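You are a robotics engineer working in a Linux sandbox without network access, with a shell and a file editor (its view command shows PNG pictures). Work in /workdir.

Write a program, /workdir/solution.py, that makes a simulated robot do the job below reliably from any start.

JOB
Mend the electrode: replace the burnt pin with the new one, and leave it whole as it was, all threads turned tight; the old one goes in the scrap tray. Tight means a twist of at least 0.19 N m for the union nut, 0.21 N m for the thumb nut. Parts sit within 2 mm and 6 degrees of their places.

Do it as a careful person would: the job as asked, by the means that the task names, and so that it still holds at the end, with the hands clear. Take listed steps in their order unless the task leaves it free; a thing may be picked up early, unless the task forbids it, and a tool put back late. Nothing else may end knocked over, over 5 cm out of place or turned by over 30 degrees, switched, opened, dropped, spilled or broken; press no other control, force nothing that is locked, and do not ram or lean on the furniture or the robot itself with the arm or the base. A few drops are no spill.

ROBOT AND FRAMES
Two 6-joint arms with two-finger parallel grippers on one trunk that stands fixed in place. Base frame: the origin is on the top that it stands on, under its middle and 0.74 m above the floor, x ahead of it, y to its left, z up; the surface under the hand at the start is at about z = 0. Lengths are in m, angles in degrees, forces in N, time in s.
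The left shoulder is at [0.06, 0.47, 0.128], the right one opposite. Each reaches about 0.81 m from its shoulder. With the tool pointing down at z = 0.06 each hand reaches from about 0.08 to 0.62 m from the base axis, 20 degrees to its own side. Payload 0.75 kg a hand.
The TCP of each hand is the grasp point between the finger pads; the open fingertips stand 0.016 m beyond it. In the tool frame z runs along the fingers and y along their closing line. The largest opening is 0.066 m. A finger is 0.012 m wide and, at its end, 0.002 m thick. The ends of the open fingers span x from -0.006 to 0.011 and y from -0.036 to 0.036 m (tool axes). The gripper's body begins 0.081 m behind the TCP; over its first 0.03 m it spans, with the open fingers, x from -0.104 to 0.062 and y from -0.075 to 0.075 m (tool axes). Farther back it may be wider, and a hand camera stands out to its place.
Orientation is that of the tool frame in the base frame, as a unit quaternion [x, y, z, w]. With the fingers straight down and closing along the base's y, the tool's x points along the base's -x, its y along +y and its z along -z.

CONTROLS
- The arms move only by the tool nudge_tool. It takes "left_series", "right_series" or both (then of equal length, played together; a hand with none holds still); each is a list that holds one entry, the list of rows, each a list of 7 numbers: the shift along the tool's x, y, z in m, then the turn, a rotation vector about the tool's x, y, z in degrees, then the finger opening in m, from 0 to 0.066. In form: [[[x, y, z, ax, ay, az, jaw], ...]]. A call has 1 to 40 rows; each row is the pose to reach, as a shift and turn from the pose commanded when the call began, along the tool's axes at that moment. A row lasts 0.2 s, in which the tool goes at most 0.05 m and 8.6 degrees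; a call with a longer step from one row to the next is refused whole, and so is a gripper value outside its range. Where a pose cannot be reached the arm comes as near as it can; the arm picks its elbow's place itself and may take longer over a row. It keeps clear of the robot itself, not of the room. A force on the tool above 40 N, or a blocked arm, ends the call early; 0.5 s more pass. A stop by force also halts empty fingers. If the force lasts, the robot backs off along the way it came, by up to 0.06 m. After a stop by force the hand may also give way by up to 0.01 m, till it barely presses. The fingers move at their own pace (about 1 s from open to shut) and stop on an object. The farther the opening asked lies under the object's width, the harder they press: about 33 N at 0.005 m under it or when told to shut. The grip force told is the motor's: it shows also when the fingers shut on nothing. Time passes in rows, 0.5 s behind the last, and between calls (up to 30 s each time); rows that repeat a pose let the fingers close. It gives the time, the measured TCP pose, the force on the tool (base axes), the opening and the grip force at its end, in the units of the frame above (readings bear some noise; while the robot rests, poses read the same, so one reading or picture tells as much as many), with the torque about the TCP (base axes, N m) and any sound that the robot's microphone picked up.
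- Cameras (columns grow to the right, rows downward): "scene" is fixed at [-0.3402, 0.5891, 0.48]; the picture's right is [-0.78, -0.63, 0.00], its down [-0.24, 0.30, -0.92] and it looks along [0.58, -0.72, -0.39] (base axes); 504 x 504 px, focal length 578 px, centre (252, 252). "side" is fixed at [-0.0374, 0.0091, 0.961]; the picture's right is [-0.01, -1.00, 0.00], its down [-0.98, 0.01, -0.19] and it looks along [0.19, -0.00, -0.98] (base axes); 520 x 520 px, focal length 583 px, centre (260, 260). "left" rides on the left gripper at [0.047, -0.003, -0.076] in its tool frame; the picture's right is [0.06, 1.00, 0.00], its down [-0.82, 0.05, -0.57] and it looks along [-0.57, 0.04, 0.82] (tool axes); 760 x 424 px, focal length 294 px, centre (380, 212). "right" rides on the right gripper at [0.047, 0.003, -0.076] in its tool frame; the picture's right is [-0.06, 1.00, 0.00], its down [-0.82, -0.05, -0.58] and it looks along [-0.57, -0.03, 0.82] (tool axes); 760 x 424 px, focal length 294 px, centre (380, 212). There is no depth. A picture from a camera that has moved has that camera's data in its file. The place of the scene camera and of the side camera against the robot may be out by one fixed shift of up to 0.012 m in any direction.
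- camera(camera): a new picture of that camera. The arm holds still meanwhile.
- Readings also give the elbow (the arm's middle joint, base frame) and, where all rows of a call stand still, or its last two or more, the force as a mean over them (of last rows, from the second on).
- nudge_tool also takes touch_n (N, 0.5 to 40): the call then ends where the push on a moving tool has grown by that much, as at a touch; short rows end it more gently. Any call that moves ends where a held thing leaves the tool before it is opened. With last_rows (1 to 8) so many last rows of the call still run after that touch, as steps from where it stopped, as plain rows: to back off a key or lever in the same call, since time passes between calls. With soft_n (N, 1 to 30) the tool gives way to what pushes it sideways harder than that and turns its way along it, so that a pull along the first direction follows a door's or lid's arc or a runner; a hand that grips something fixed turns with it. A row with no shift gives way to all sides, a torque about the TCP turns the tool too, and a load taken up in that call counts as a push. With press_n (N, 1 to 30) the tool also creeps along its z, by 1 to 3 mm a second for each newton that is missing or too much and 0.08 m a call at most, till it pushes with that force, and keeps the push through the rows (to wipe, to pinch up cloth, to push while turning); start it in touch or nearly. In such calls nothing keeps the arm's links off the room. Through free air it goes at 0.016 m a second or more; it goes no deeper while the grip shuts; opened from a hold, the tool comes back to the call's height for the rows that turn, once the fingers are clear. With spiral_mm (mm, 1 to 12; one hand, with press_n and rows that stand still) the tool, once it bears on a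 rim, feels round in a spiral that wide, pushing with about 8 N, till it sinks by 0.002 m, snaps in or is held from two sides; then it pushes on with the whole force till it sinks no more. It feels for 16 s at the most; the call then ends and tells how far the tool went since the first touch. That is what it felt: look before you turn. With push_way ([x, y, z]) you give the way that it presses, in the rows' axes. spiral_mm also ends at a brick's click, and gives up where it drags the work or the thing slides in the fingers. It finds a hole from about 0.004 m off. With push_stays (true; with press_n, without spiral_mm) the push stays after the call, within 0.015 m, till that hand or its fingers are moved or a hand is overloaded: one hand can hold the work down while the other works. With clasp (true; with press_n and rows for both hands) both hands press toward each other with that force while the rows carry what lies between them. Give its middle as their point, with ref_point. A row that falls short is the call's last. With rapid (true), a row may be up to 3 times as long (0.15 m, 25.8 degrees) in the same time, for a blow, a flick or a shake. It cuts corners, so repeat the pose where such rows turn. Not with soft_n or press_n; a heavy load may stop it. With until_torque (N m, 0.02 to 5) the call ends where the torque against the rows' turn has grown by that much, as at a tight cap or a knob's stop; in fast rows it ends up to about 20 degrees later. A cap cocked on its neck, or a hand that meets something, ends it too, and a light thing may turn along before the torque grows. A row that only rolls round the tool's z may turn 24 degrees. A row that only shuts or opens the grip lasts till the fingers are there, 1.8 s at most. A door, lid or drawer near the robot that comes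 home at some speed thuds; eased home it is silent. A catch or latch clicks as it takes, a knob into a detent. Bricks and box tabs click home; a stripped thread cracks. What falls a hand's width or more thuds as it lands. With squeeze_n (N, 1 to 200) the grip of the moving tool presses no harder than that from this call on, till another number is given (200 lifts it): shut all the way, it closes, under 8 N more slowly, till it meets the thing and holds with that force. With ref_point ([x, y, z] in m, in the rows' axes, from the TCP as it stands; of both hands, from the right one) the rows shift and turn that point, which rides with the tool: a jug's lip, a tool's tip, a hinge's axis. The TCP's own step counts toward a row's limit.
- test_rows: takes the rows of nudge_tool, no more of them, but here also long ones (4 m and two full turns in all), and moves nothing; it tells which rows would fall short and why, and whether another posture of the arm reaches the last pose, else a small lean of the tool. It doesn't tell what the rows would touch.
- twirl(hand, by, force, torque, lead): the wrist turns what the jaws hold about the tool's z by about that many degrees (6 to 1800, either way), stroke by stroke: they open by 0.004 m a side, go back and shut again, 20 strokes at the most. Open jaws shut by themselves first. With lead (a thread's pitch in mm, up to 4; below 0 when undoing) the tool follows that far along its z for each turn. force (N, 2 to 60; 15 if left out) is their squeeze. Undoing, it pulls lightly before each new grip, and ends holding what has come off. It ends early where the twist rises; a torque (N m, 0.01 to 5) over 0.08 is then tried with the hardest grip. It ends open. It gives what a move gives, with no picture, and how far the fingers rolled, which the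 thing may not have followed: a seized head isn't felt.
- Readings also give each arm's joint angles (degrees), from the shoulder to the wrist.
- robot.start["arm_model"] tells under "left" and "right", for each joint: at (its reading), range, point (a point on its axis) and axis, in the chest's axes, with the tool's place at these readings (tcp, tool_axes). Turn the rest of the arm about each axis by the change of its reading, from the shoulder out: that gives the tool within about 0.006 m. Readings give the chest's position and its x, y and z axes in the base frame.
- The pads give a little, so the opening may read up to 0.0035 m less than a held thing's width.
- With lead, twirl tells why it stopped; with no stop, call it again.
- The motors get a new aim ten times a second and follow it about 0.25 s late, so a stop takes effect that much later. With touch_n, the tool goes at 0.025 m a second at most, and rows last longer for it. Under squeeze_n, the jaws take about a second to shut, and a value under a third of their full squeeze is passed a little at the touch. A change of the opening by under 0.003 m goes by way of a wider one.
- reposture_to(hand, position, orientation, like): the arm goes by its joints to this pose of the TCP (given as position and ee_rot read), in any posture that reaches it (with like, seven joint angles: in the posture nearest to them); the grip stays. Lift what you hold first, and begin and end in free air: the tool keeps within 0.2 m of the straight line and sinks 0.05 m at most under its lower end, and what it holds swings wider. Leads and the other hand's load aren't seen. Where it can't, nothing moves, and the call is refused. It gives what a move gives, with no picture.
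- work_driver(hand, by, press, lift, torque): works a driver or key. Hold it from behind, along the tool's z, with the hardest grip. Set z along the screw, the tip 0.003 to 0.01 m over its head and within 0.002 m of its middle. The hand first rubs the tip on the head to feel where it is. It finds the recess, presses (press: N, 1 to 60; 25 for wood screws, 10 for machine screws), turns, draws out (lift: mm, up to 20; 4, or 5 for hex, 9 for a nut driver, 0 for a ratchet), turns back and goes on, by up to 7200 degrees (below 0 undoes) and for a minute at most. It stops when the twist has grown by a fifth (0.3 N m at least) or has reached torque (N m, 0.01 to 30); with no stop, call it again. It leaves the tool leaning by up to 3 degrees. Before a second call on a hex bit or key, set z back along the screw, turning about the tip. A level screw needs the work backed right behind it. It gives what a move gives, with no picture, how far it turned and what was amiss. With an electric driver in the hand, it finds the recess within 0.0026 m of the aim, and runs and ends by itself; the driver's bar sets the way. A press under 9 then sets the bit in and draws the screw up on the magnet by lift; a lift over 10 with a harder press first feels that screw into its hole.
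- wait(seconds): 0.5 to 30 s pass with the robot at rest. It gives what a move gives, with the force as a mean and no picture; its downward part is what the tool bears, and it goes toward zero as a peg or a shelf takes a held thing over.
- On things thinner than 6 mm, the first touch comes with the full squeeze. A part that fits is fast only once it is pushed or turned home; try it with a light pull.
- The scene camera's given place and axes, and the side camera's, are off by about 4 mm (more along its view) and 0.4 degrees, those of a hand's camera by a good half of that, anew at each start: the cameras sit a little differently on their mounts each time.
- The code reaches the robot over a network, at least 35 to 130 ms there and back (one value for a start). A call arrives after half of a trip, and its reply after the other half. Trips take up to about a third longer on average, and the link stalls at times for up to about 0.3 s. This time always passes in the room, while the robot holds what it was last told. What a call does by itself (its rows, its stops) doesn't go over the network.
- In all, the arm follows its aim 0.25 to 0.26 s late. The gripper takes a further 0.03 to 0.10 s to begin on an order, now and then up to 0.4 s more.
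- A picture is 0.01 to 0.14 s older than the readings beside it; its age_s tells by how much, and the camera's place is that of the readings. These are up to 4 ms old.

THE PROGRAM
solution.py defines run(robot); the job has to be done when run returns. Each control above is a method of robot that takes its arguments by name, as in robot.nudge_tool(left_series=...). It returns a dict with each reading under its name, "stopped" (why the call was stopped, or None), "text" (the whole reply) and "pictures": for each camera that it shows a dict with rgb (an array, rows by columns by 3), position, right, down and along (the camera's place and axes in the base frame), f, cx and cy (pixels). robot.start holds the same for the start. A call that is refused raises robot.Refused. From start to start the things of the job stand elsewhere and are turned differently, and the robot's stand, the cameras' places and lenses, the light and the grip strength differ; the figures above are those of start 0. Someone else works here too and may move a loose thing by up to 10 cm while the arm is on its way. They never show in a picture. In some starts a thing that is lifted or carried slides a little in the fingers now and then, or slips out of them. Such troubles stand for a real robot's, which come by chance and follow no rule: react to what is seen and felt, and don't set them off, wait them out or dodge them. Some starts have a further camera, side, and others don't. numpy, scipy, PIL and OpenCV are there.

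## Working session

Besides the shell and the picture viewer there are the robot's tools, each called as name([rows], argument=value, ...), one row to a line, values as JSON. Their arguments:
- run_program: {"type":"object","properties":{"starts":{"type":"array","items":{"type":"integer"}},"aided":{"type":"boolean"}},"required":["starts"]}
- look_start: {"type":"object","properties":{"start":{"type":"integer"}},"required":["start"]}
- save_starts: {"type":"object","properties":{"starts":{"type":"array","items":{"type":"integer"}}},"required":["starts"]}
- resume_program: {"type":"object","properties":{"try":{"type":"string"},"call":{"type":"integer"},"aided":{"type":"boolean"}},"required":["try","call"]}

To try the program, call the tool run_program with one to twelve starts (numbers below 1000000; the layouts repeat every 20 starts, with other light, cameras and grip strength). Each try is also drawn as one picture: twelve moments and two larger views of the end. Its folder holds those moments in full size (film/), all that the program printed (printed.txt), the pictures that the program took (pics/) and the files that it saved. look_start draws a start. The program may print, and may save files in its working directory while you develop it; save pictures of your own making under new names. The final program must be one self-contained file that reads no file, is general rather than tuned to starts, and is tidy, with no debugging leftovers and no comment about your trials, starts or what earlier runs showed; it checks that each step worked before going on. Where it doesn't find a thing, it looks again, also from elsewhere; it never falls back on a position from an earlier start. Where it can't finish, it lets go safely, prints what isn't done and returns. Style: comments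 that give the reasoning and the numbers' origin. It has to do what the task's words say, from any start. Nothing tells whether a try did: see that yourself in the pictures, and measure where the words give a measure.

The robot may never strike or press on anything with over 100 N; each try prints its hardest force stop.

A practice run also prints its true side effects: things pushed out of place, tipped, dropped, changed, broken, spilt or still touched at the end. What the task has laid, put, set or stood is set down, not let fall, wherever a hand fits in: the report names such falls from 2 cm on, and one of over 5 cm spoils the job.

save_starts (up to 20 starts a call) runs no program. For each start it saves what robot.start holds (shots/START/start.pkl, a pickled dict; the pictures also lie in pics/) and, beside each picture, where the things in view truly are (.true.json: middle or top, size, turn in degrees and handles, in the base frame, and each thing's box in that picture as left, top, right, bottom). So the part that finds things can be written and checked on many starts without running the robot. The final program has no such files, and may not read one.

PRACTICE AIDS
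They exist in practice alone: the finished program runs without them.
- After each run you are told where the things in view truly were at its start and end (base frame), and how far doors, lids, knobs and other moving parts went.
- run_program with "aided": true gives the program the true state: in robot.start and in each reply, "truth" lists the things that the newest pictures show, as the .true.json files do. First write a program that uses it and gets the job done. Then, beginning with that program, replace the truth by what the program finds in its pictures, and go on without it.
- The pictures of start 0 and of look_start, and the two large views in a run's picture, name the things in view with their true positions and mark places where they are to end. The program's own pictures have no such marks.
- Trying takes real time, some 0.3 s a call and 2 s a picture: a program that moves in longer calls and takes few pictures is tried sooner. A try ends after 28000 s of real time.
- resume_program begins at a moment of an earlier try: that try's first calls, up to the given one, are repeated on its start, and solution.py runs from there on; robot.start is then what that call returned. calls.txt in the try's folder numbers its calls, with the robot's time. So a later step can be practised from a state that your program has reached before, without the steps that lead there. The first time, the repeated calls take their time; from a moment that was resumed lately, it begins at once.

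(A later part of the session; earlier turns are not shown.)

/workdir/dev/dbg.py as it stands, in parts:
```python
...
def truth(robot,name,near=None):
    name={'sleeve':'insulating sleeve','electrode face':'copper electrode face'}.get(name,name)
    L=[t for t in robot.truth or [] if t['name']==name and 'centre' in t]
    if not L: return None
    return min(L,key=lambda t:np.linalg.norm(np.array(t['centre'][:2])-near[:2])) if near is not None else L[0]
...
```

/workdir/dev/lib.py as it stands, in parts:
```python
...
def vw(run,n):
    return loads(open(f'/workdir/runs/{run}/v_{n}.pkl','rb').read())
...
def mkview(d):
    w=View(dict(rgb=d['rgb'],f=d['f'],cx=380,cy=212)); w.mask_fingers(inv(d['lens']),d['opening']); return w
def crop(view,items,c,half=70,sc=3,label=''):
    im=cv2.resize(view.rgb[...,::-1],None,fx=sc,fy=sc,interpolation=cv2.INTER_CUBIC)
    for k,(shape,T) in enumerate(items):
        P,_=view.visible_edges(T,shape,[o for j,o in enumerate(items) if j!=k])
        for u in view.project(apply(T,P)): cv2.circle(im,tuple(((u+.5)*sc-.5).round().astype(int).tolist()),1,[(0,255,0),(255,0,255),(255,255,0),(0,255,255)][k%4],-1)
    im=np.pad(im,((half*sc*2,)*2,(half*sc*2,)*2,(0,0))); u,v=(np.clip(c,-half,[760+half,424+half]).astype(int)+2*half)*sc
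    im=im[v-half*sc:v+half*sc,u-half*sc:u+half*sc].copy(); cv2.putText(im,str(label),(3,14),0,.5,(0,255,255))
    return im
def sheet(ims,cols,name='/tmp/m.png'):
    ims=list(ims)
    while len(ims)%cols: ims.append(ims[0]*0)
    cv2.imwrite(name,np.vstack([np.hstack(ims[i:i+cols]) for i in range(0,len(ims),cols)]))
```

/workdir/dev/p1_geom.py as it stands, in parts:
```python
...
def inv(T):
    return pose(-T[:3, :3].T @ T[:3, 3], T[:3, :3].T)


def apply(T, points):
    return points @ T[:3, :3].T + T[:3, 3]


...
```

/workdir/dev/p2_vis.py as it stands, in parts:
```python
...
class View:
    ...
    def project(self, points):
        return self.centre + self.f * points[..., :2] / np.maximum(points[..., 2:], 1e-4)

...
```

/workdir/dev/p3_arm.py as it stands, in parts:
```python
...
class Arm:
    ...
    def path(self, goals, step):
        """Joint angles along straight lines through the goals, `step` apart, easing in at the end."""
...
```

```bash
cd /workdir; for s in 22 33; do echo "### $s"; grep -v ' sight ' runs/024_start$s/dev.txt | sed 's/STOPPED stopped in row/STOP/; s/new pin at //' | cut -c1-170 | tail -n +7 | head -90; done
```

```text
### 22
29 69s closed right new pin 8.7 yaw 0 lean 0 belly [ 2.8  0.  18.7]
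31 74s DROP [ 211.5 -190.2   85.4] tilt 0.7 err [ 0.5 -0.2  0.4] true tilt 0 yaw -90.0
dropped new pin; trying again
34 79s SEARCH [ 211.6 -190.3   85.5] tilt 0.7 err [41.6  1.7 71.5] true tilt 113 yaw -109.0
38 86s inspect False [ 211.3 -190.6   39.7] 
44 111s inspect False [ 386.2 -174.6   12.3] 
48 122s inspect True [168.7 -47.3  96.9] [196.  -51.5  19.1] tilt 69.9 err [ 26.  140.5   5.1] true tilt 113 yaw -109.0
50 129s measure False 0.44 88 [196.  -51.5  19.1] tilt 69.9 err [ 26.  140.5   5.1] true tilt 113 yaw -109.0 moved [0. 0. 0.]
54 139s inspect True [195.2 -57.5  30.5] [197.5 -52.1  18.7] tilt 70.3 err [ 27.5 139.9   4.7] true tilt 113 yaw -109.0
56 146s measure False 0.46 89 [197.5 -52.1  18.7] tilt 70.3 err [ 27.5 139.9   4.7] true tilt 113 yaw -109.0 moved [0. 0. 0.]
62 166s inspect False [ 378.  -170.8   20.1] 
66 178s inspect True [ 168.9 -193.8   14. ] [ 170.9 -192.    13.4] tilt 117.7 err [ 0.9  0.  -0.6] true tilt 113 yaw -109.0
68 182s measure True 0.73 132 [ 170.6 -190.9   13.2] tilt 117.2 err [ 0.6  1.1 -0.8] true tilt 113 yaw -109.0 moved [-0.5  0.2 -0.4]
68 182s STAND_UP [ 170.6 -190.9   13.2] tilt 117.2 err [ 0.6  1.1 -0.8] true tilt 113 yaw -109.0
72 196s closed right new pin 8.7 yaw -30 lean 45 belly [-6.6 -0.  14.9]
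75 207s hold 0.30 103 belly [-7.6 -0.3 14.4] shift [-1.  -0.3 -0.5] turn [0.1 2.  0.4] [ 107.1 -192.5   49.2] tilt 20.0 err [ 0.1  2.5 -0.8] true tilt 19 yaw -165.0
77 212s lower True entry miss [-0.4 -0.4] end miss [ 0.3 -0.1  0.7] F [-4.0, -2.9, 4.4]
79 215s stood [ 108.1 -191.8   32.8] tilt 21.8 err [  7.1 -18.8  25.8] true tilt 94 yaw -155.0
79 215s SEARCH [ 108.1 -191.8   32.8] tilt 21.8 err [  7.1 -18.8  25.8] true tilt 94 yaw -155.0
83 224s inspect False [ 114.7 -202.2   33. ] 
89 244s inspect True [ 102.  -172.4    5.8] [ 101.4 -172.2    3.6] tilt 95.7 err [ 0.4  0.8 -3.4] true tilt 94 yaw -155.0
91 249s measure True 0.71 134 [ 101.  -171.7    3.1] tilt 95.9 err [ 0.   1.3 -3.9] true tilt 94 yaw -155.0 moved [-0.3  0.6 -0.3]
91 249s STAND_UP [ 101.  -171.7    3.1] tilt 95.9 err [ 0.   1.3 -3.9] true tilt 94 yaw -155.0
99 270s closed right new pin 8.7 yaw -69 lean 15 belly [ 3.6 -0.  14.4]
102 290s hold 0.36 101 belly [ 2.1 -0.1 11.6] shift [-1.5 -0.1 -2.8] turn [-0.   2.5 -0.3] [  98.4 -171.5   40.7] tilt 30.7 err [0.4 1.5 0.7] true tilt 32 yaw -157.0
104 294s lower True entry miss [-0.3 -1. ] end miss [ 1.3 -0.8  1. ] F [1.5, 0.5, -2.1]
106 298s stood [  98.8 -167.4   30.9] tilt 32.5 err [ 8.8 -8.4 23.9] true tilt 94 yaw -146.0
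106 298s SEARCH [  98.8 -167.4   30.9] tilt 32.5 err [ 8.8 -8.4 23.9] true tilt 94 yaw -146.0
110 307s inspect False [ 108.1 -182.5   33. ] 
116 324s inspect False [ 98.4 -85.4  42. ] 
120 338s inspect True [  90.7 -158.4    5.4] [  90.3 -157.9    4.4] tilt 93.1 err [ 0.3  1.1 -2.6] true tilt 94 yaw -146.0
122 343s measure True 0.76 128 [  89.4 -157.1    4.2] tilt 93.0 err [-0.6  1.9 -2.8] true tilt 94 yaw -146.0 moved [-0.8  0.8 -0.3]
122 343s STAND_UP [  89.4 -157.1    4.2] tilt 93.0 err [-0.6  1.9 -2.8] true tilt 94 yaw -146.0
127 359s closed right new pin 8.7 yaw -60 lean 5 belly [ 2.8  0.  12.9]
130 378s hold 0.42 93 belly [ 1.7 -0.  10.1] shift [-1.1 -0.  -2.9] turn [-0.   0.3 -0.1] [  91.7 -168.7   47.5] tilt 39.4 err [-0.3  1.3  1.5] true tilt 41 yaw -159.0
132 383s lower True entry miss [0.1 1.2] end miss [1.3 0.7 0.4] F [-0.2, -1.1, -1.4]
134 387s stood [  91.4 -168.    29.9] tilt 40.2 err [ 8.4 -9.  22.9] true tilt 94 yaw -147.0
134 387s SEARCH [  91.4 -168.    29.9] tilt 40.2 err [ 8.4 -9.  22.9] true tilt 94 yaw -147.0
138 396s inspect False [ 103.1 -185.8   33. ] 
144 416s inspect True [  83.4 -157.8    5.5] [  82.3 -157.5    6.4] tilt 91.3 err [-0.7  1.5 -0.6] true tilt 94 yaw -147.0
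146 421s measure True 0.74 132 [  82.  -157.4    6.6] tilt 91.0 err [-1.   1.6 -0.4] true tilt 94 yaw -147.0 moved [-0.3  0.1 -0. ]
146 421s STAND_UP [  82.  -157.4    6.6] tilt 91.0 err [-1.   1.6 -0.4] true tilt 94 yaw -147.0
149 434s closed right new pin 8.7 yaw -62 lean 35 belly [ 3.7 -0.  13.1]
152 447s hold 0.52 102 belly [ 4.9 -0.2 14.4] shift [ 1.2 -0.2  1.3] turn [0.1 0.9 0.1] [  81.2 -166.4   51.5] tilt 6.7 err [-0.8  3.6  1.5] true tilt 11 yaw -179.0
156 STOP 6 (right hand): the force on the tool changed by as much as was asked; the 
157 STOP 3 (right hand): the force on the tool changed by as much as was asked; the 
157 456s lower True entry miss [1.5 0.3] end miss [-0.6 -1.8 -1.4] F [0.7, 1.9, -2.2]
159 460s stood [  83.  -166.    35.3] tilt 7.5 err [-5.  10.   2.3] true tilt 0 yaw 179.0
159 460s SEARCH [  83.  -166.    35.3] tilt 7.5 err [-5.  10.   2.3] true tilt 0 yaw 179.0
163 469s inspect False [  85.2 -169.7   33. ] 
169 489s inspect False [ 97.5 -56.5  15.7] 
175 516s inspect False [ 339.8 -153.3   18.9] 
179 527s inspect False [ 99.3 -58.8  30. ] 
185 550s inspect False [ -50.  -399.1   19.7] 
191 567s inspect False [125.7 -92.2  16.1] 
195 583s inspect False [169.1 -83.2   6.8] 
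201 606s inspect False [ 357.8 -147.1    5.2] 
205 618s inspect False [ 345.1 -135.8   18.3] 
209 629s inspect False [189.9 -81.3  32.9] 
217 655s inspect False [  84.7 -139.     6.1] 
223 673s inspect False [ 380.6 -178.2   19. ] 
227 688s inspect False [ 389.9 -179.9    5.7] 
231 702s inspect False [ 348.3 -174.1   33.5] 
239 732s inspect False [  88.8 -201.5    6.4] 
248 763s inspect False [126.6  -4.2  29.3] 
253 783s inspect False [129.7 -12.6  19.8] 
the new pin is nowhere to be seen; trying again
Traceback (most recent call last):
  File "solution.py", line 1848, in run
    main(robot,job,first)
    ~~~~^^^^^^^^^^^^^^^^^
  File "solution.py", line 1900, in main
    job.do(step,job.new_pin)
    ~~~~~~^^^^^^^^^^^^^^^^^^
  File "solution.py", line 1705, in do
    return step(part)
  File "solution.py", line 1896, in step
    if robot.clock>650: raise RuntimeError('long')
                        ^^^^^^^^^^^^^^^^^^^^^^^^^^
RuntimeError: long

real 1027 cpu 203
### 33
28 68s closed right new pin 9.1 yaw 120 lean 0 belly [ 3.   0.  20.2]
30 73s DROP [ 209.3 -190.    92.1] tilt 0.4 err [-0.7  1.   0.1] true tilt 0 yaw -90.0
dropped new pin; trying again
33 79s SEARCH [ 209.6 -190.3   92.1] tilt 0.6 err [  -7.4 -100.3   85.1] true tilt 94 yaw -70.0
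37 88s inspect False [ 209.9 -190.6   39.7] 
43 110s inspect True [216.5 -88.9   5.5] [217.2 -89.9   6.3] tilt 94.0 err [ 0.2  0.1 -0.7] true tilt 94 yaw -70.0
45 117s measure True 0.68 115 [217.4 -89.8   6. ] tilt 94.2 err [ 0.4  0.2 -1. ] true tilt 94 yaw -70.0 moved [ 0.1  0.2 -0.2]
45 117s STAND_UP [217.4 -89.8   6. ] tilt 94.2 err [ 0.4  0.2 -1. ] true tilt 94 yaw -70.0
45 117s DRAG [217.4 -89.8   6. ] tilt 94.2 err [ 0.4  0.2 -1. ] true tilt 94 yaw -70.0
49 128s lower True entry miss [-0.3  0.5] end miss [-0.4 -2.3 -1.2] F [0.5, 1.7, 5.0]
51 135s stood [217.4 -89.8   6. ] tilt 94.2 err [ 9.4 12.2  0. ] true tilt 94 yaw -76.0
51 135s SEARCH [217.4 -89.8   6. ] tilt 94.2 err [ 9.4 12.2  0. ] true tilt 94 yaw -76.0
55 147s inspect True [185.7 -98.9  33. ] [ 208.3 -102.6    4.8] tilt 93.6 err [ 0.3 -0.6 -1.2] true tilt 94 yaw -76.0
57 153s measure True 0.62 120 [ 208.8 -103.1    4.1] tilt 93.7 err [ 0.8 -1.1 -1.9] true tilt 94 yaw -76.0 moved [ 0.9 -1.9 -0.6]
57 153s STAND_UP [ 208.8 -103.1    4.1] tilt 93.7 err [ 0.8 -1.1 -1.9] true tilt 94 yaw -76.0
57 153s DRAG [ 208.8 -103.1    4.1] tilt 93.7 err [ 0.8 -1.1 -1.9] true tilt 94 yaw -76.0
61 164s lower False entry miss [ 0.3 -0.1] end miss [-1.9 -2.5 -3.3] F [-1.8, -3.6, 4.8]
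63 171s stood [ 208.8 -103.1    4.1] tilt 93.7 err [10.8  7.9 -1.9] true tilt 94 yaw -77.0
63 171s SEARCH [ 208.8 -103.1    4.1] tilt 93.7 err [10.8  7.9 -1.9] true tilt 94 yaw -77.0
67 184s inspect False [ 178.2 -115.2   33. ] 
73 205s inspect True [ 198.2 -112.6    5.2] [ 198.3 -110.3    5.2] tilt 93.5 err [ 0.3  0.7 -0.8] true tilt 94 yaw -77.0
75 210s measure True 0.65 122 [ 198.  -110.2    4.4] tilt 93.8 err [-0.   0.8 -1.6] true tilt 94 yaw -77.0 moved [-0.3  0.2 -0.6]
75 210s STAND_UP [ 198.  -110.2    4.4] tilt 93.8 err [-0.   0.8 -1.6] true tilt 94 yaw -77.0
84 230s closed right new pin 8.8 yaw -164 lean 20 belly [ 3.4 -0.  14.3]
88 252s hold 0.47 103 belly [ 2.9  0.  12.3] shift [-0.4  0.  -2. ] turn [ 0.  -0.2  0.1] [  92.7 -158.4   45.3] tilt 24.3 err [1.7 2.6 1.3] true tilt 24 yaw 86.0
90 STOP 7 (right hand): the force on the tool changed by as much as was asked; the 
90 256s lower True entry miss [0.2 0. ] end miss [ 1.5 -1.1  0.3] F [0.6, 0.1, -2.8]
92 260s stood [  87.4 -156.1   33.1] tilt 23.4 err [ 15.4 -15.1  26.1] true tilt 94 yaw 30.0
92 260s SEARCH [  87.4 -156.1   33.1] tilt 23.4 err [ 15.4 -15.1  26.1] true tilt 94 yaw 30.0
96 269s inspect False [  94.1 -167.4   33. ] 
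102 290s inspect True [  68.2 -142.6    6. ] [  70.7 -140.7    7.1] tilt 90.6 err [-1.3  0.3  0.1] true tilt 94 yaw 30.0
104 294s measure False 0.50 132 [  70.7 -140.7    7.1] tilt 90.6 err [-1.3  0.3  0.1] true tilt 94 yaw 30.0 moved [0. 0. 0.]
109 309s inspect False [148.2  29.6  24.1] 
116 338s inspect False [122.  -80.9 115.1] 
120 352s inspect False [139.5 -43.9  40.7] 
124 367s inspect True [  74.4 -150.7    6.8] [  73.  -141.3   -0.4] tilt 102.9 err [ 1.  -0.3 -7.4] true tilt 94 yaw 30.0
126 372s measure False 0.53 132 [  73.  -141.3   -0.4] tilt 102.9 err [ 1.  -0.3 -7.4] true tilt 94 yaw 30.0 moved [0. 0. 0.]
132 390s inspect False [ -38.8 -399.3   19.7] 
138 410s inspect False [ 233.9 -272.3   20.2] 
142 425s inspect False [ 236.4 -290.    13.4] 
148 443s inspect False [185.8 -83.5  43.4] 
152 456s inspect False [195.5 -55.8  14.6] 
156 470s inspect False [ 232.7 -273.1   30.9] 
162 490s inspect False [132.9 -15.9  33.8] 
168 515s inspect False [ 265.1 -298.3   19.2] 
172 529s inspect False [ 271.1 -294.5    5.1] 
179 556s inspect False [119.5  59.4 114.5] 
183 570s inspect False [180.9  51.4  15.5] 
190 593s inspect False [ 237.7 -193.6   20.3] 
194 602s inspect False [ 257.3 -169.9    5.6] 
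198 613s inspect False [ 122.1 -100.4   21.7] 
206 643s inspect False [127.1  -3.4  30.2] 
210 657s inspect False [130.5  -9.1  19.3] 
the new pin is nowhere to be seen; trying again
Traceback (most recent call last):
  File "solution.py", line 1848, in run
    main(robot,job,first)
    ~~~~^^^^^^^^^^^^^^^^^
  File "solution.py", line 1900, in main
    job.do(step,job.new_pin)
    ~~~~~~^^^^^^^^^^^^^^^^^^
  File "solution.py", line 1705, in do
    return step(part)
  File "solution.py", line 1896, in step
    if robot.clock>650: raise RuntimeError('long')
                        ^^^^^^^^^^^^^^^^^^^^^^^^^^
RuntimeError: long

real 879 cpu 180
```

```bash
cd /workdir; for s in 32 25; do echo "### $s"; grep -v ' sight \|inspect False' runs/024_start$s/dev.txt | sed 's/STOPPED stopped in row/STOP/; s/new pin at //' | cut -c1-170 | tail -n +7 | head -100; done
```

```text
### 32
28 70s closed left new pin 8.9 yaw 0 lean 0 belly [ 2.2  0.  20.7]
30 75s DROP [ 42.5 188.8  94.3] tilt 0.5 err [ 2.5 -0.2  0.3] true tilt 1 yaw 90.0
dropped new pin; trying again
33 80s SEARCH [ 42.7 188.7  94.4] tilt 0.4 err [ 2.7 -1.3 57.4] true tilt 0 yaw 80.0
37 86s inspect True [ 42.5 188.7  39.7] [ 41.1 190.3  42.2] tilt 1.0 err [1.1 0.3 5.2] true tilt 0 yaw 80.0
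39 95s measure True 0.69 131 [ 41.7 189.8  41.7] tilt 0.4 err [ 1.7 -0.2  4.7] true tilt 0 yaw 80.0 moved [ 0.4 -0.1 -0.4]
44 103s measure True 0.66 181 [ 41.9 189.2  38.7] tilt 0.3 err [ 1.9 -0.8  1.7] true tilt 0 yaw 80.0 moved [ 0.2 -0.5 -3.1]
45 105s closed left new pin 8.9 yaw 0 lean 0 belly [ 3.3  0.  23.2]
48 111s hold 0.57 124 belly [ 2.6  0.1 24.5] shift [-0.7  0.1  1.3] turn [0.2 0.  0. ] [ 97.7 189.6  46.6] tilt 0.4 err [ 2.7 -1.4  0.6] true tilt 1 yaw 80.0
50 115s lower True entry miss [ 0.6 -1.7] end miss [ 0.8  0.8 -0.7] F [-1.5, 4.3, 4.3]
54 121s measure True 0.79 141 [ 97.2 187.7  33.6] tilt 0.2 err [ 2.2 -1.3  0.6] true tilt 0 yaw 79.0 moved [-0.6  0.9 -0.1]
checkpoint 54
54 121s ===== 1
56 123s measure True 0.76 141 [ 97.  187.8  33.4] tilt 0.2 err [ 2.  -1.2  0.4] true tilt 0 yaw 79.0 moved [-0.2  0.2 -0.2]
58 127s measure True 0.78 202 [ 98.  187.6  33.2] tilt 0.3 err [ 3.  -1.4  0.2] true tilt 0 yaw 79.0 moved [ 1.  -0.3 -0.2]
59 128s closed left new pin 8.9 yaw 0 lean 0 belly [ 1.8 -0.  20.7]
61 133s DROP [ 97.9 188.2  81.7] tilt 0.4 err [ 2.9 -0.8  0.7] true tilt 1 yaw 79.0
dropped new pin; trying again
64 139s SEARCH [ 97.9 188.2  81.8] tilt 0.4 err [ 3.9 37.2 74.8] true tilt 94 yaw -23.0
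74 169s inspect True [ 92.2 149.2   6.7] [ 98.5 150.8  -1.3] tilt 98.5 err [ 4.5 -0.2 -8.3] true tilt 94 yaw -23.0
76 174s measure True 0.71 132 [ 97.2 149.   -1.1] tilt 98.4 err [ 3.2 -2.  -8.1] true tilt 94 yaw -23.0 moved [-0.6 -1.8  0.2]
76 174s STAND_UP [ 97.2 149.   -1.1] tilt 98.4 err [ 3.2 -2.  -8.1] true tilt 94 yaw -23.0
76 174s DRAG [ 97.2 149.   -1.1] tilt 98.4 err [ 3.2 -2.  -8.1] true tilt 94 yaw -23.0
79 STOP 5 (left hand): the force on the tool changed by as much as was asked; the c
80 STOP 3 (left hand): the force on the tool changed by as much as was asked; the c
80 188s lower False entry miss [ 0.2 -0.4] end miss [ 0.8  0.3 -6.4] F [-0.6, 6.4, -0.7]
82 195s stood [ 97.2 149.   -1.1] tilt 98.4 err [-9.8 -1.  -7.1] true tilt 94 yaw -4.0
82 195s SEARCH [ 97.2 149.   -1.1] tilt 98.4 err [-9.8 -1.  -7.1] true tilt 94 yaw -4.0
87 212s inspect True [ 97.3 181.6  33. ] [107.4 158.5   9.1] tilt 91.3 err [0.4 8.5 3.1] true tilt 94 yaw -4.0
89 217s measure False 0.50 125 [107.4 158.5   9.1] tilt 91.3 err [0.4 8.5 3.1] true tilt 94 yaw -4.0 moved [0. 0. 0.]
95 235s inspect True [104.8 150.3   5.4] [109.  149.7   3.4] tilt 98.4 err [ 2.  -0.3 -2.6] true tilt 94 yaw -4.0
97 240s measure False 0.57 125 [109.  149.7   3.4] tilt 98.4 err [ 2.  -0.3 -2.6] true tilt 94 yaw -4.0 moved [0. 0. 0.]
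the new pin is nowhere to be seen; trying again
192 581s SEARCH [ 97.2 149.   -1.1] tilt 98.4 err [-9.8 -1.  -7.1] true tilt 94 yaw -4.0
196 592s inspect True [ 97.3 181.6  33. ] [105.5 159.    8.2] tilt 91.0 err [-1.5  9.   2.2] true tilt 94 yaw -4.0
198 596s measure False 0.47 125 [105.5 159.    8.2] tilt 91.0 err [-1.5  9.   2.2] true tilt 94 yaw -4.0 moved [0. 0. 0.]
208 626s inspect True [103.5 150.5   5.6] [106.4 150.1   6.1] tilt 93.3 err [-0.6  0.1  0.1] true tilt 94 yaw -4.0
210 630s measure True 0.63 125 [105.2 149.4   6.2] tilt 93.2 err [-1.8 -0.6  0.2] true tilt 94 yaw -4.0 moved [-0.9 -0.7  0. ]
210 630s STAND_UP [105.2 149.4   6.2] tilt 93.2 err [-1.8 -0.6  0.2] true tilt 94 yaw -4.0
215 646s closed left new pin 8.6 yaw 82 lean 0 belly [ 3.2 -0.  10.5]
218 665s hold 0.49 99 belly [2.5 0.  9.7] shift [-0.7  0.  -0.9] turn [ 0.   1.  -0.1] [128.  192.5  45.4] tilt 46.5 err [ 2.  -0.5  1.4] true tilt 49 yaw -110.0
220 670s lower True entry miss [0.2 0.3] end miss [ 0.1 -0.3  0.3] F [-6.4, 8.0, 1.4]
222 674s stood [127.1 193.2  27.5] tilt 48.1 err [ 5.1  1.2 20.5] true tilt 94 yaw -85.0
222 674s SEARCH [127.1 193.2  27.5] tilt 48.1 err [ 5.1  1.2 20.5] true tilt 94 yaw -85.0
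232 700s inspect True [101.9 194.1  33.1] [121.9 193.6   6.3] tilt 93.7 err [-0.1  1.6 -0.7] true tilt 94 yaw -85.0
234 705s measure True 0.68 124 [121.9 194.3   6.9] tilt 93.4 err [-0.1  2.3 -0.1] true tilt 94 yaw -85.0 moved [0.1 2.4 0.4]
234 705s STAND_UP [121.9 194.3   6.9] tilt 93.4 err [-0.1  2.3 -0.1] true tilt 94 yaw -85.0
240 720s closed left new pin 8.6 yaw -179 lean 35 belly [ 2.5  0.  11.9]
244 734s hold 0.58 136 belly [ 2.2  0.  12.9] shift [-0.3  0.   1. ] turn [-0.2 -1.8  0.2] [146.8 197.7  49.3] tilt 2.2 err [ 2.8 -1.3  1.3] true tilt 0 yaw -62.0
247 739s lower True entry miss [0.5 0.6] end miss [ 0.3  1.2 -1.3] F [3.6, 0.8, 1.5]
249 743s stood [147.9 197.9  34.5] tilt 0.7 err [ 2.9 -2.1  1.5] true tilt 0 yaw -62.0
249 743s SEARCH [147.9 197.9  34.5] tilt 0.7 err [ 2.9 -2.1  1.5] true tilt 0 yaw -62.0
259 774s inspect True [120.7 224.6   6.1] [125.4 225.    3.5] tilt 95.1 err [ 2.4 -1.  -3.5] true tilt 94 yaw -159.0
261 778s measure True 0.88 129 [124.3 224.6   4.1] tilt 94.9 err [ 1.3 -1.4 -2.9] true tilt 94 yaw -159.0 moved [-0.9 -0.2  0.5]
261 778s STAND_UP [124.3 224.6   4.1] tilt 94.9 err [ 1.3 -1.4 -2.9] true tilt 94 yaw -159.0
263 STOP 8 (left hand): the force on the tool changed by as much as was asked; the c
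264 STOP 4 (left hand): the force on the tool passed its limit at 47 N (the readings
265 STOP 4 (left hand): the force on the tool passed its limit at 51 N (the readings
266 STOP 4 (left hand): the force on the tool passed its limit at 48 N (the readings
267 STOP 4 (left hand): the force on the tool passed its limit at 46 N (the readings
268 STOP 6 (left hand): the force on the tool passed its limit at 47 N (the readings
269 795s closed left new pin 8.6 yaw -52 lean 41 belly [ 7.6  0.  14. ]
272 807s hold 0.32 101 belly [ 6.6  0.2 12.3] shift [-1.   0.2 -1.7] turn [-0.1  4.2 -0.1] [146.4 223.   50.3] tilt 3.2 err [ 1.4 -1.   1.3] true tilt 6 yaw 19.0
274 815s lower True entry miss [-1.2 -0. ] end miss [ 0.5  0.1 -0.2] F [2.9, -4.1, 4.6]
276 820s stood [145.9 227.8  34. ] tilt 7.7 err [-5.1  3.8  1. ] true tilt 0 yaw -41.0
276 820s SEARCH [145.9 227.8  34. ] tilt 7.7 err [-5.1  3.8  1. ] true tilt 0 yaw -41.0
280 827s inspect True [149.8 225.6  33. ] [152.1 223.5  33.3] tilt 0.3 err [ 1.1 -0.5  0.3] true tilt 0 yaw -41.0
282 834s measure True 0.75 141 [152.4 223.6  33.2] tilt 0.3 err [ 1.4 -0.4  0.2] true tilt 0 yaw -41.0 moved [ 0.2 -0.1 -0.1]
284 838s measure True 0.79 203 [152.7 223.6  33.4] tilt 0.3 err [ 1.7 -0.4  0.4] true tilt 0 yaw -41.0 moved [0.3 0.1 0.1]
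285 839s closed left new pin 8.9 yaw 0 lean 0 belly [ 3.3 -0.  21. ]
288 843s hold 0.53 122 belly [ 3.1  0.3 20.9] shift [-0.2  0.3 -0.1] turn [-0.5  0.3  0. ] [148.7 219.9  48.6] tilt 0.8 err [ 1.7 -0.1  0.6] true tilt 1 yaw -40.0
289 846s lower True entry miss [-1.1 -0.5] end miss [-0.5  0.9 -0.4] F [0.9, -4.1, 3.7]
293 852s measure True 0.77 141 [148.  218.3  33.4] tilt 0.3 err [ 1.  -0.7  0.4] true tilt 0 yaw -40.0 moved [-0.4  0.   0. ]
294 856s DONE
real 1105 cpu 225
### 25
27 70s closed left new pin 8.8 yaw 0 lean 0 belly [ 2.1  0.  21.5]
29 75s DROP [ 90.4 193.   93.8] tilt 0.6 err [ 0.4 -1.  -0.2] true tilt 0 yaw 90.0
dropped new pin; trying again
32 80s SEARCH [ 90.4 192.8  93.9] tilt 0.5 err [-3.6 44.8 79.9] true tilt 113 yaw -12.0
42 112s inspect True [ 90.8 148.9  15. ] [ 94.  147.8  12.6] tilt 114.3 err [-0.  -0.2 -1.4] true tilt 113 yaw -12.0
44 119s measure True 0.78 129 [ 93.7 147.   12.2] tilt 114.6 err [-0.3 -1.  -1.8] true tilt 113 yaw -12.0 moved [-0.4 -0.9 -0.2]
44 119s STAND_UP [ 93.7 147.   12.2] tilt 114.6 err [-0.3 -1.  -1.8] true tilt 113 yaw -12.0
50 136s closed left new pin 8.5 yaw 80 lean 15 belly [ 2.4  0.  11.2]
53 155s hold 0.24 99 belly [ 2.4  0.  11.2] shift [0. 0. 0.] turn [0. 0. 0.] [-17.8 131.1  41.1] tilt 56.2 err [-2.8 -3.9  1.1] true tilt 55 yaw -26.0
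55 160s lower True entry miss [-0.8 -0.3] end miss [ 0.3  1.9 -0.2] F [0.3, -0.1, -1.9]
57 164s stood [-16.6 128.7  25.2] tilt 55.5 err [-1.6 -1.3 18.2] true tilt 94 yaw -28.0
57 164s SEARCH [-16.6 128.7  25.2] tilt 55.5 err [-1.6 -1.3 18.2] true tilt 94 yaw -28.0
67 190s inspect True [-16.5 129.6   3.9] [-13.4 129.6  -1.6] tilt 96.3 err [ 1.6 -0.4 -8.6] true tilt 94 yaw -28.0
69 194s measure True 0.80 120 [-14.  128.5  -2.1] tilt 96.5 err [ 1.  -1.5 -9.1] true tilt 94 yaw -28.0 moved [-0.5 -1.2 -0.4]
69 194s STAND_UP [-14.  128.5  -2.1] tilt 96.5 err [ 1.  -1.5 -9.1] true tilt 94 yaw -28.0
69 194s DRAG [-14.  128.5  -2.1] tilt 96.5 err [ 1.  -1.5 -9.1] true tilt 94 yaw -28.0
72 206s lower True entry miss [ 0.  -0.6] end miss [-1.2  1.1  1. ] F [-0.5, 1.5, -0.4]
74 213s stood [-14.  128.5  -2.1] tilt 96.5 err [15.  -7.5 -9.1] true tilt 94 yaw 166.0
74 213s SEARCH [-14.  128.5  -2.1] tilt 96.5 err [15.  -7.5 -9.1] true tilt 94 yaw 166.0
84 238s inspect True [-31.1 135.1   5.7] [-27.8 135.2  -0. ] tilt 98.1 err [ 1.2 -0.8 -7. ] true tilt 94 yaw 166.0
86 246s measure True 0.70 125 [-31.1 134.2   0.4] tilt 97.7 err [-2.1 -1.8 -6.6] true tilt 94 yaw 166.0 moved [-3.3 -1.   0.2]
86 246s STAND_UP [-31.1 134.2   0.4] tilt 97.7 err [-2.1 -1.8 -6.6] true tilt 94 yaw 166.0
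86 246s DRAG [-31.1 134.2   0.4] tilt 97.7 err [-2.1 -1.8 -6.6] true tilt 94 yaw 166.0
89 STOP 5 (left hand): the force on the tool changed by as much as was asked; the c
90 STOP 3 (left hand): the force on the tool changed by as much as was asked; the c
90 259s lower False entry miss [-0.1  0.6] end miss [-0.7 -0.2 -5.6] F [0.8, -0.7, -1.1]
92 266s stood [-31.1 134.2   0.4] tilt 97.7 err [-18.1  -8.8  -5.6] true tilt 94 yaw -27.0
92 266s SEARCH [-31.1 134.2   0.4] tilt 97.7 err [-18.1  -8.8  -5.6] true tilt 94 yaw -27.0
96 273s inspect True [-20.3 165.1  33. ] [-17.4 142.3   9.5] tilt 93.1 err [-4.4 -0.7  3.5] true tilt 94 yaw -27.0
98 278s measure True 0.68 126 [-16.7 143.1   9.7] tilt 93.1 err [-3.7  0.1  3.7] true tilt 94 yaw -27.0 moved [0.9 0.7 0.2]
98 278s STAND_UP [-16.7 143.1   9.7] tilt 93.1 err [-3.7  0.1  3.7] true tilt 94 yaw -27.0
103 294s closed left new pin 8.6 yaw 62 lean 15 belly [ 2.9  0.  10.2]
106 312s hold 0.42 107 belly [ 2.9  0.  10.2] shift [0. 0. 0.] turn [0. 0. 0.] [-17.5 147.9  47.8] tilt 31.9 err [-0.5 -0.1  2.8] true tilt 33 yaw -19.0
108 318s lower True entry miss [-0.7 -0.2] end miss [ 1.5  1.8 -2. ] F [1.4, 1.0, -2.3]
110 321s stood [-19.7 145.9  34.2] tilt 31.4 err [ 7.3 14.9 27.2] true tilt 94 yaw -29.0
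110 321s SEARCH [-19.7 145.9  34.2] tilt 31.4 err [ 7.3 14.9 27.2] true tilt 94 yaw -29.0
120 347s inspect True [-29.3 130.4   4.5] [-26.4 130.7  -0.4] tilt 96.0 err [ 0.6 -0.3 -7.4] true tilt 94 yaw -29.0
122 352s measure True 0.85 118 [-26.6 130.   -0.9] tilt 96.1 err [ 0.4 -1.  -7.9] true tilt 94 yaw -29.0 moved [-0.1 -0.8 -0.4]
122 352s STAND_UP [-26.6 130.   -0.9] tilt 96.1 err [ 0.4 -1.  -7.9] true tilt 94 yaw -29.0
122 352s DRAG [-26.6 130.   -0.9] tilt 96.1 err [ 0.4 -1.  -7.9] true tilt 94 yaw -29.0
126 365s lower True entry miss [ 0.  -0.1] end miss [-2.   1.   1.7] F [1.0, 3.6, -1.5]
128 371s stood [-26.6 130.   -0.9] tilt 96.1 err [16.4 -9.  -7.9] true tilt 94 yaw 162.0
128 371s SEARCH [-26.6 130.   -0.9] tilt 96.1 err [16.4 -9.  -7.9] true tilt 94 yaw 162.0
138 399s inspect True [-45.3 138.6   4.4] [-43.8 138.2   0.2] tilt 95.6 err [-0.8 -0.8 -6.8] true tilt 94 yaw 162.0
140 403s measure True 0.70 125 [-44.6 136.9   0.7] tilt 95.7 err [-1.6 -2.1 -6.3] true tilt 94 yaw 162.0 moved [-0.5 -1.4  0.6]
140 403s STAND_UP [-44.6 136.9   0.7] tilt 95.7 err [-1.6 -2.1 -6.3] true tilt 94 yaw 162.0
147 STOP 4 (left hand): the force on the tool passed its limit at 41 N (the readings
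148 427s closed left new pin 8.6 yaw -112 lean 1 belly [ 6.  -0.  16.2]
151 445s hold 0.31 144 belly [ 5.8  0.5 13.9] shift [-0.2  0.5 -2.3] turn [-0.2  1.5 -0.4] [-37.9 138.   47.4] tilt 34.6 err [-1.9 -6.   0.4] true tilt 31 yaw 151.0
156 470s lower True entry miss [-0.1  0.9] end miss [ 0.3  1.  -0.2] F [-1.9, 0.8, 0.4]
158 473s stood [-56.6 143.3  32.3] tilt 32.1 err [13.4  5.3 25.3] true tilt 94 yaw 123.0
158 473s SEARCH [-56.6 143.3  32.3] tilt 32.1 err [13.4  5.3 25.3] true tilt 94 yaw 123.0
168 506s inspect True [-72.4 137.6   5.6] [-71.2 136.5   4.7] tilt 92.5 err [-1.2 -1.5 -2.3] true tilt 94 yaw 123.0
170 511s measure True 0.67 120 [-72.  136.4   4.4] tilt 92.4 err [-2.  -1.6 -2.6] true tilt 94 yaw 123.0 moved [-1.2  0.6 -0.4]
170 511s STAND_UP [-72.  136.4   4.4] tilt 92.4 err [-2.  -1.6 -2.6] true tilt 94 yaw 123.0
178 532s closed left new pin 8.5 yaw 31 lean 5 belly [ 1.4  0.  13. ]
181 551s hold 0.30 97 belly [ 1.4  0.  13. ] shift [0. 0. 0.] turn [0. 0. 0.] [-39.7 133.4  42. ] tilt 40.6 err [-2.7 -4.6 -0. ] true tilt 42 yaw 131.0
183 556s lower True entry miss [-0.3  0.3] end miss [ 0.  -0.3  0.9] F [1.1, -2.8, -6.5]
185 560s stood [-39.6 129.9  29.4] tilt 40.0 err [ 0.4  5.9 22.4] true tilt 94 yaw 155.0
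the new pin will not stand; trying again
186 562s SEARCH [-39.6 129.9  29.4] tilt 40.0 err [ 0.4  5.9 22.4] true tilt 94 yaw 155.0
196 588s inspect True [-42.1 122.4   5.9] [-39.3 123.   -0.1] tilt 95.9 err [ 0.7 -1.  -7.1] true tilt 94 yaw 155.0
198 592s measure True 0.85 118 [-39.5 122.   -0.8] tilt 96.0 err [ 0.5 -2.  -7.8] true tilt 94 yaw 155.0 moved [-0.2 -1.  -0.6]
198 592s STAND_UP [-39.5 122.   -0.8] tilt 96.0 err [ 0.5 -2.  -7.8] true tilt 94 yaw 155.0
198 592s DRAG [-39.5 122.   -0.8] tilt 96.0 err [ 0.5 -2.  -7.8] true tilt 94 yaw 155.0
202 605s lower True entry miss [ 0.6 -0.7] end miss [-1.3  0.3  0.3] F [2.0, 3.2, -0.9]
204 612s stood [-39.5 122.   -0.8] tilt 96.0 err [16.5 -8.  -7.8] true tilt 94 yaw 146.0
204 612s SEARCH [-39.5 122.   -0.8] tilt 96.0 err [16.5 -8.  -7.8] true tilt 94 yaw 146.0
214 636s inspect True [-60.  129.5   6.8] [-55.7 129.2   0.4] tilt 96.0 err [ 0.3 -0.8 -6.6] true tilt 94 yaw 146.0
216 641s measure True 0.85 127 [-55.8 128.6  -0.6] tilt 96.0 err [ 0.2 -1.4 -7.6] true tilt 94 yaw 146.0 moved [-0.3 -0.5 -1. ]
216 641s STAND_UP [-55.8 128.6  -0.6] tilt 96.0 err [ 0.2 -1.4 -7.6] true tilt 94 yaw 146.0
216 641s DRAG [-55.8 128.6  -0.6] tilt 96.0 err [ 0.2 -1.4 -7.6] true tilt 94 yaw 146.0
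220 STOP 5 (left hand): the force on the tool changed by as much as was asked; the c
221 STOP 3 (left hand): the force on the tool changed by as much as was asked; the c
221 654s lower False entry miss [ 0.6 -0.3] end miss [ 0.2  0.2 -7.6] F [2.5, 8.7, 0.0]
223 660s stood [-55.8 128.6  -0.6] tilt 96.0 err [-4.8 -1.4 -6.6] true tilt 94 yaw 156.0
223 660s SEARCH [-55.8 128.6  -0.6] tilt 96.0 err [-4.8 -1.4 -6.6] true tilt 94 yaw 156.0
233 684s inspect True [-53.3 129.4   5.3] [-50.  129.2   0.1] tilt 95.6 err [ 1.  -0.8 -5.9] true tilt 94 yaw 156.0
235 689s measure True 0.82 127 [-50.2 128.8  -0.8] tilt 95.8 err [ 0.8 -1.2 -6.8] true tilt 94 yaw 156.0 moved [-0.1 -0.5 -0.8]
235 689s STAND_UP [-50.2 128.8  -0.8] tilt 95.8 err [ 0.8 -1.2 -6.8] true tilt 94 yaw 156.0
235 689s DRAG [-50.2 128.8  -0.8] tilt 95.8 err [ 0.8 -1.2 -6.8] true tilt 94 yaw 156.0
238 STOP 5 (left hand): the force on the tool changed by as much as was asked; the c
240 704s lower True entry miss [-0.5  0.1] end miss [ 0.7 -0.1  0.1] F [-0.3, -1.6, -0.8]
242 710s stood [-50.2 128.8  -0.8] tilt 95.8 err [ 6.8 -3.2 -6.8] true tilt 94 yaw 152.0
242 710s SEARCH [-50.2 128.8  -0.8] tilt 95.8 err [ 6.8 -3.2 -6.8] true tilt 94 yaw 152.0
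252 735s inspect True [-59.5 131.3   4.6] [-56.3 131.3  -0.1] tilt 95.7 err [ 0.7 -0.7 -6.1] true tilt 94 yaw 152.0
254 740s measure True 0.85 118 [-56.6 130.6  -1.1] tilt 96.0 err [ 0.4 -1.4 -7.1] true tilt 94 yaw 152.0 moved [-0.6 -0.5 -0.8]
254 740s STAND_UP [-56.6 130.6  -1.1] tilt 96.0 err [ 0.4 -1.4 -7.1] true tilt 94 yaw 152.0
254 740s DRAG [-56.6 130.6  -1.1] tilt 96.0 err [ 0.4 -1.4 -7.1] true tilt 94 yaw 152.0
258 STOP 5 (left hand): the force on the tool changed by as much as was asked; the c
259 STOP 3 (left hand): the force on the tool changed by as much as was asked; the c
259 751s lower False entry miss [-0.6  0.3] end miss [-0.5  1.8 -8. ] F [1.7, 9.2, -0.5]
261 758s stood [-56.6 130.6  -1.1] tilt 96.0 err [-8.6 -1.4 -7.1] true tilt 94 yaw 165.0
261 758s SEARCH [-56.6 130.6  -1.1] tilt 96.0 err [-8.6 -1.4 -7.1] true tilt 94 yaw 165.0
265 765s inspect True [-42. 160.  33.] [-52.9 132.4   9.6] tilt 93.2 err [-4.9  0.4  3.6] true tilt 94 yaw 165.0
267 770s measure True 0.68 124 [-53.1 132.2   9. ] tilt 93.3 err [-5.1  0.2  3. ] true tilt 94 yaw 165.0 moved [-0.8  0.2 -0.5]
267 770s STAND_UP [-53.1 132.2   9. ] tilt 93.3 err [-5.1  0.2  3. ] true tilt 94 yaw 165.0
270 782s closed left new pin 8.5 yaw 58 lean 15 belly [ 3.1  0.  11.4]
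273 801s hold 0.25 103 belly [ 3.1  0.  11.4] shift [0. 0. 0.] turn [0. 0. 0.] [-46.8 137.   49.3] tilt 31.8 err [-0.8 -1.   3.3] true tilt 31 yaw 76.0
276 808s lower True entry miss [0.1 0.6] end miss [ 0.5  2.4 -2.8] F [-0.6, -2.9, 1.6]
```

```bash
cd /workdir; python3 - <<'EOF'
import sys; sys.path.insert(0,'/workdir/dev')
from lib import *
ims=[]
for run,ns in (('024_start22',(161,163,165,215,217)),('024_start33',(100,102,104,126)),('024_start32',(87,89,95,97,251,253)),('024_start25',(65,67,69))):
    for n in ns:
        d=vw(run,n); w=mkview(d)
        class R: truth=d['truth']
        t=truth(R,'new pin'); c=w.project(apply(inv(d['base']@d['camera']),np.array(t['centre'])))
        ims.append(crop(w,[],c,half=80,sc=2,label=f'{run[-2:]} {n}'))
sheet(ims,5)
EOF
```

```text
(no output)
```

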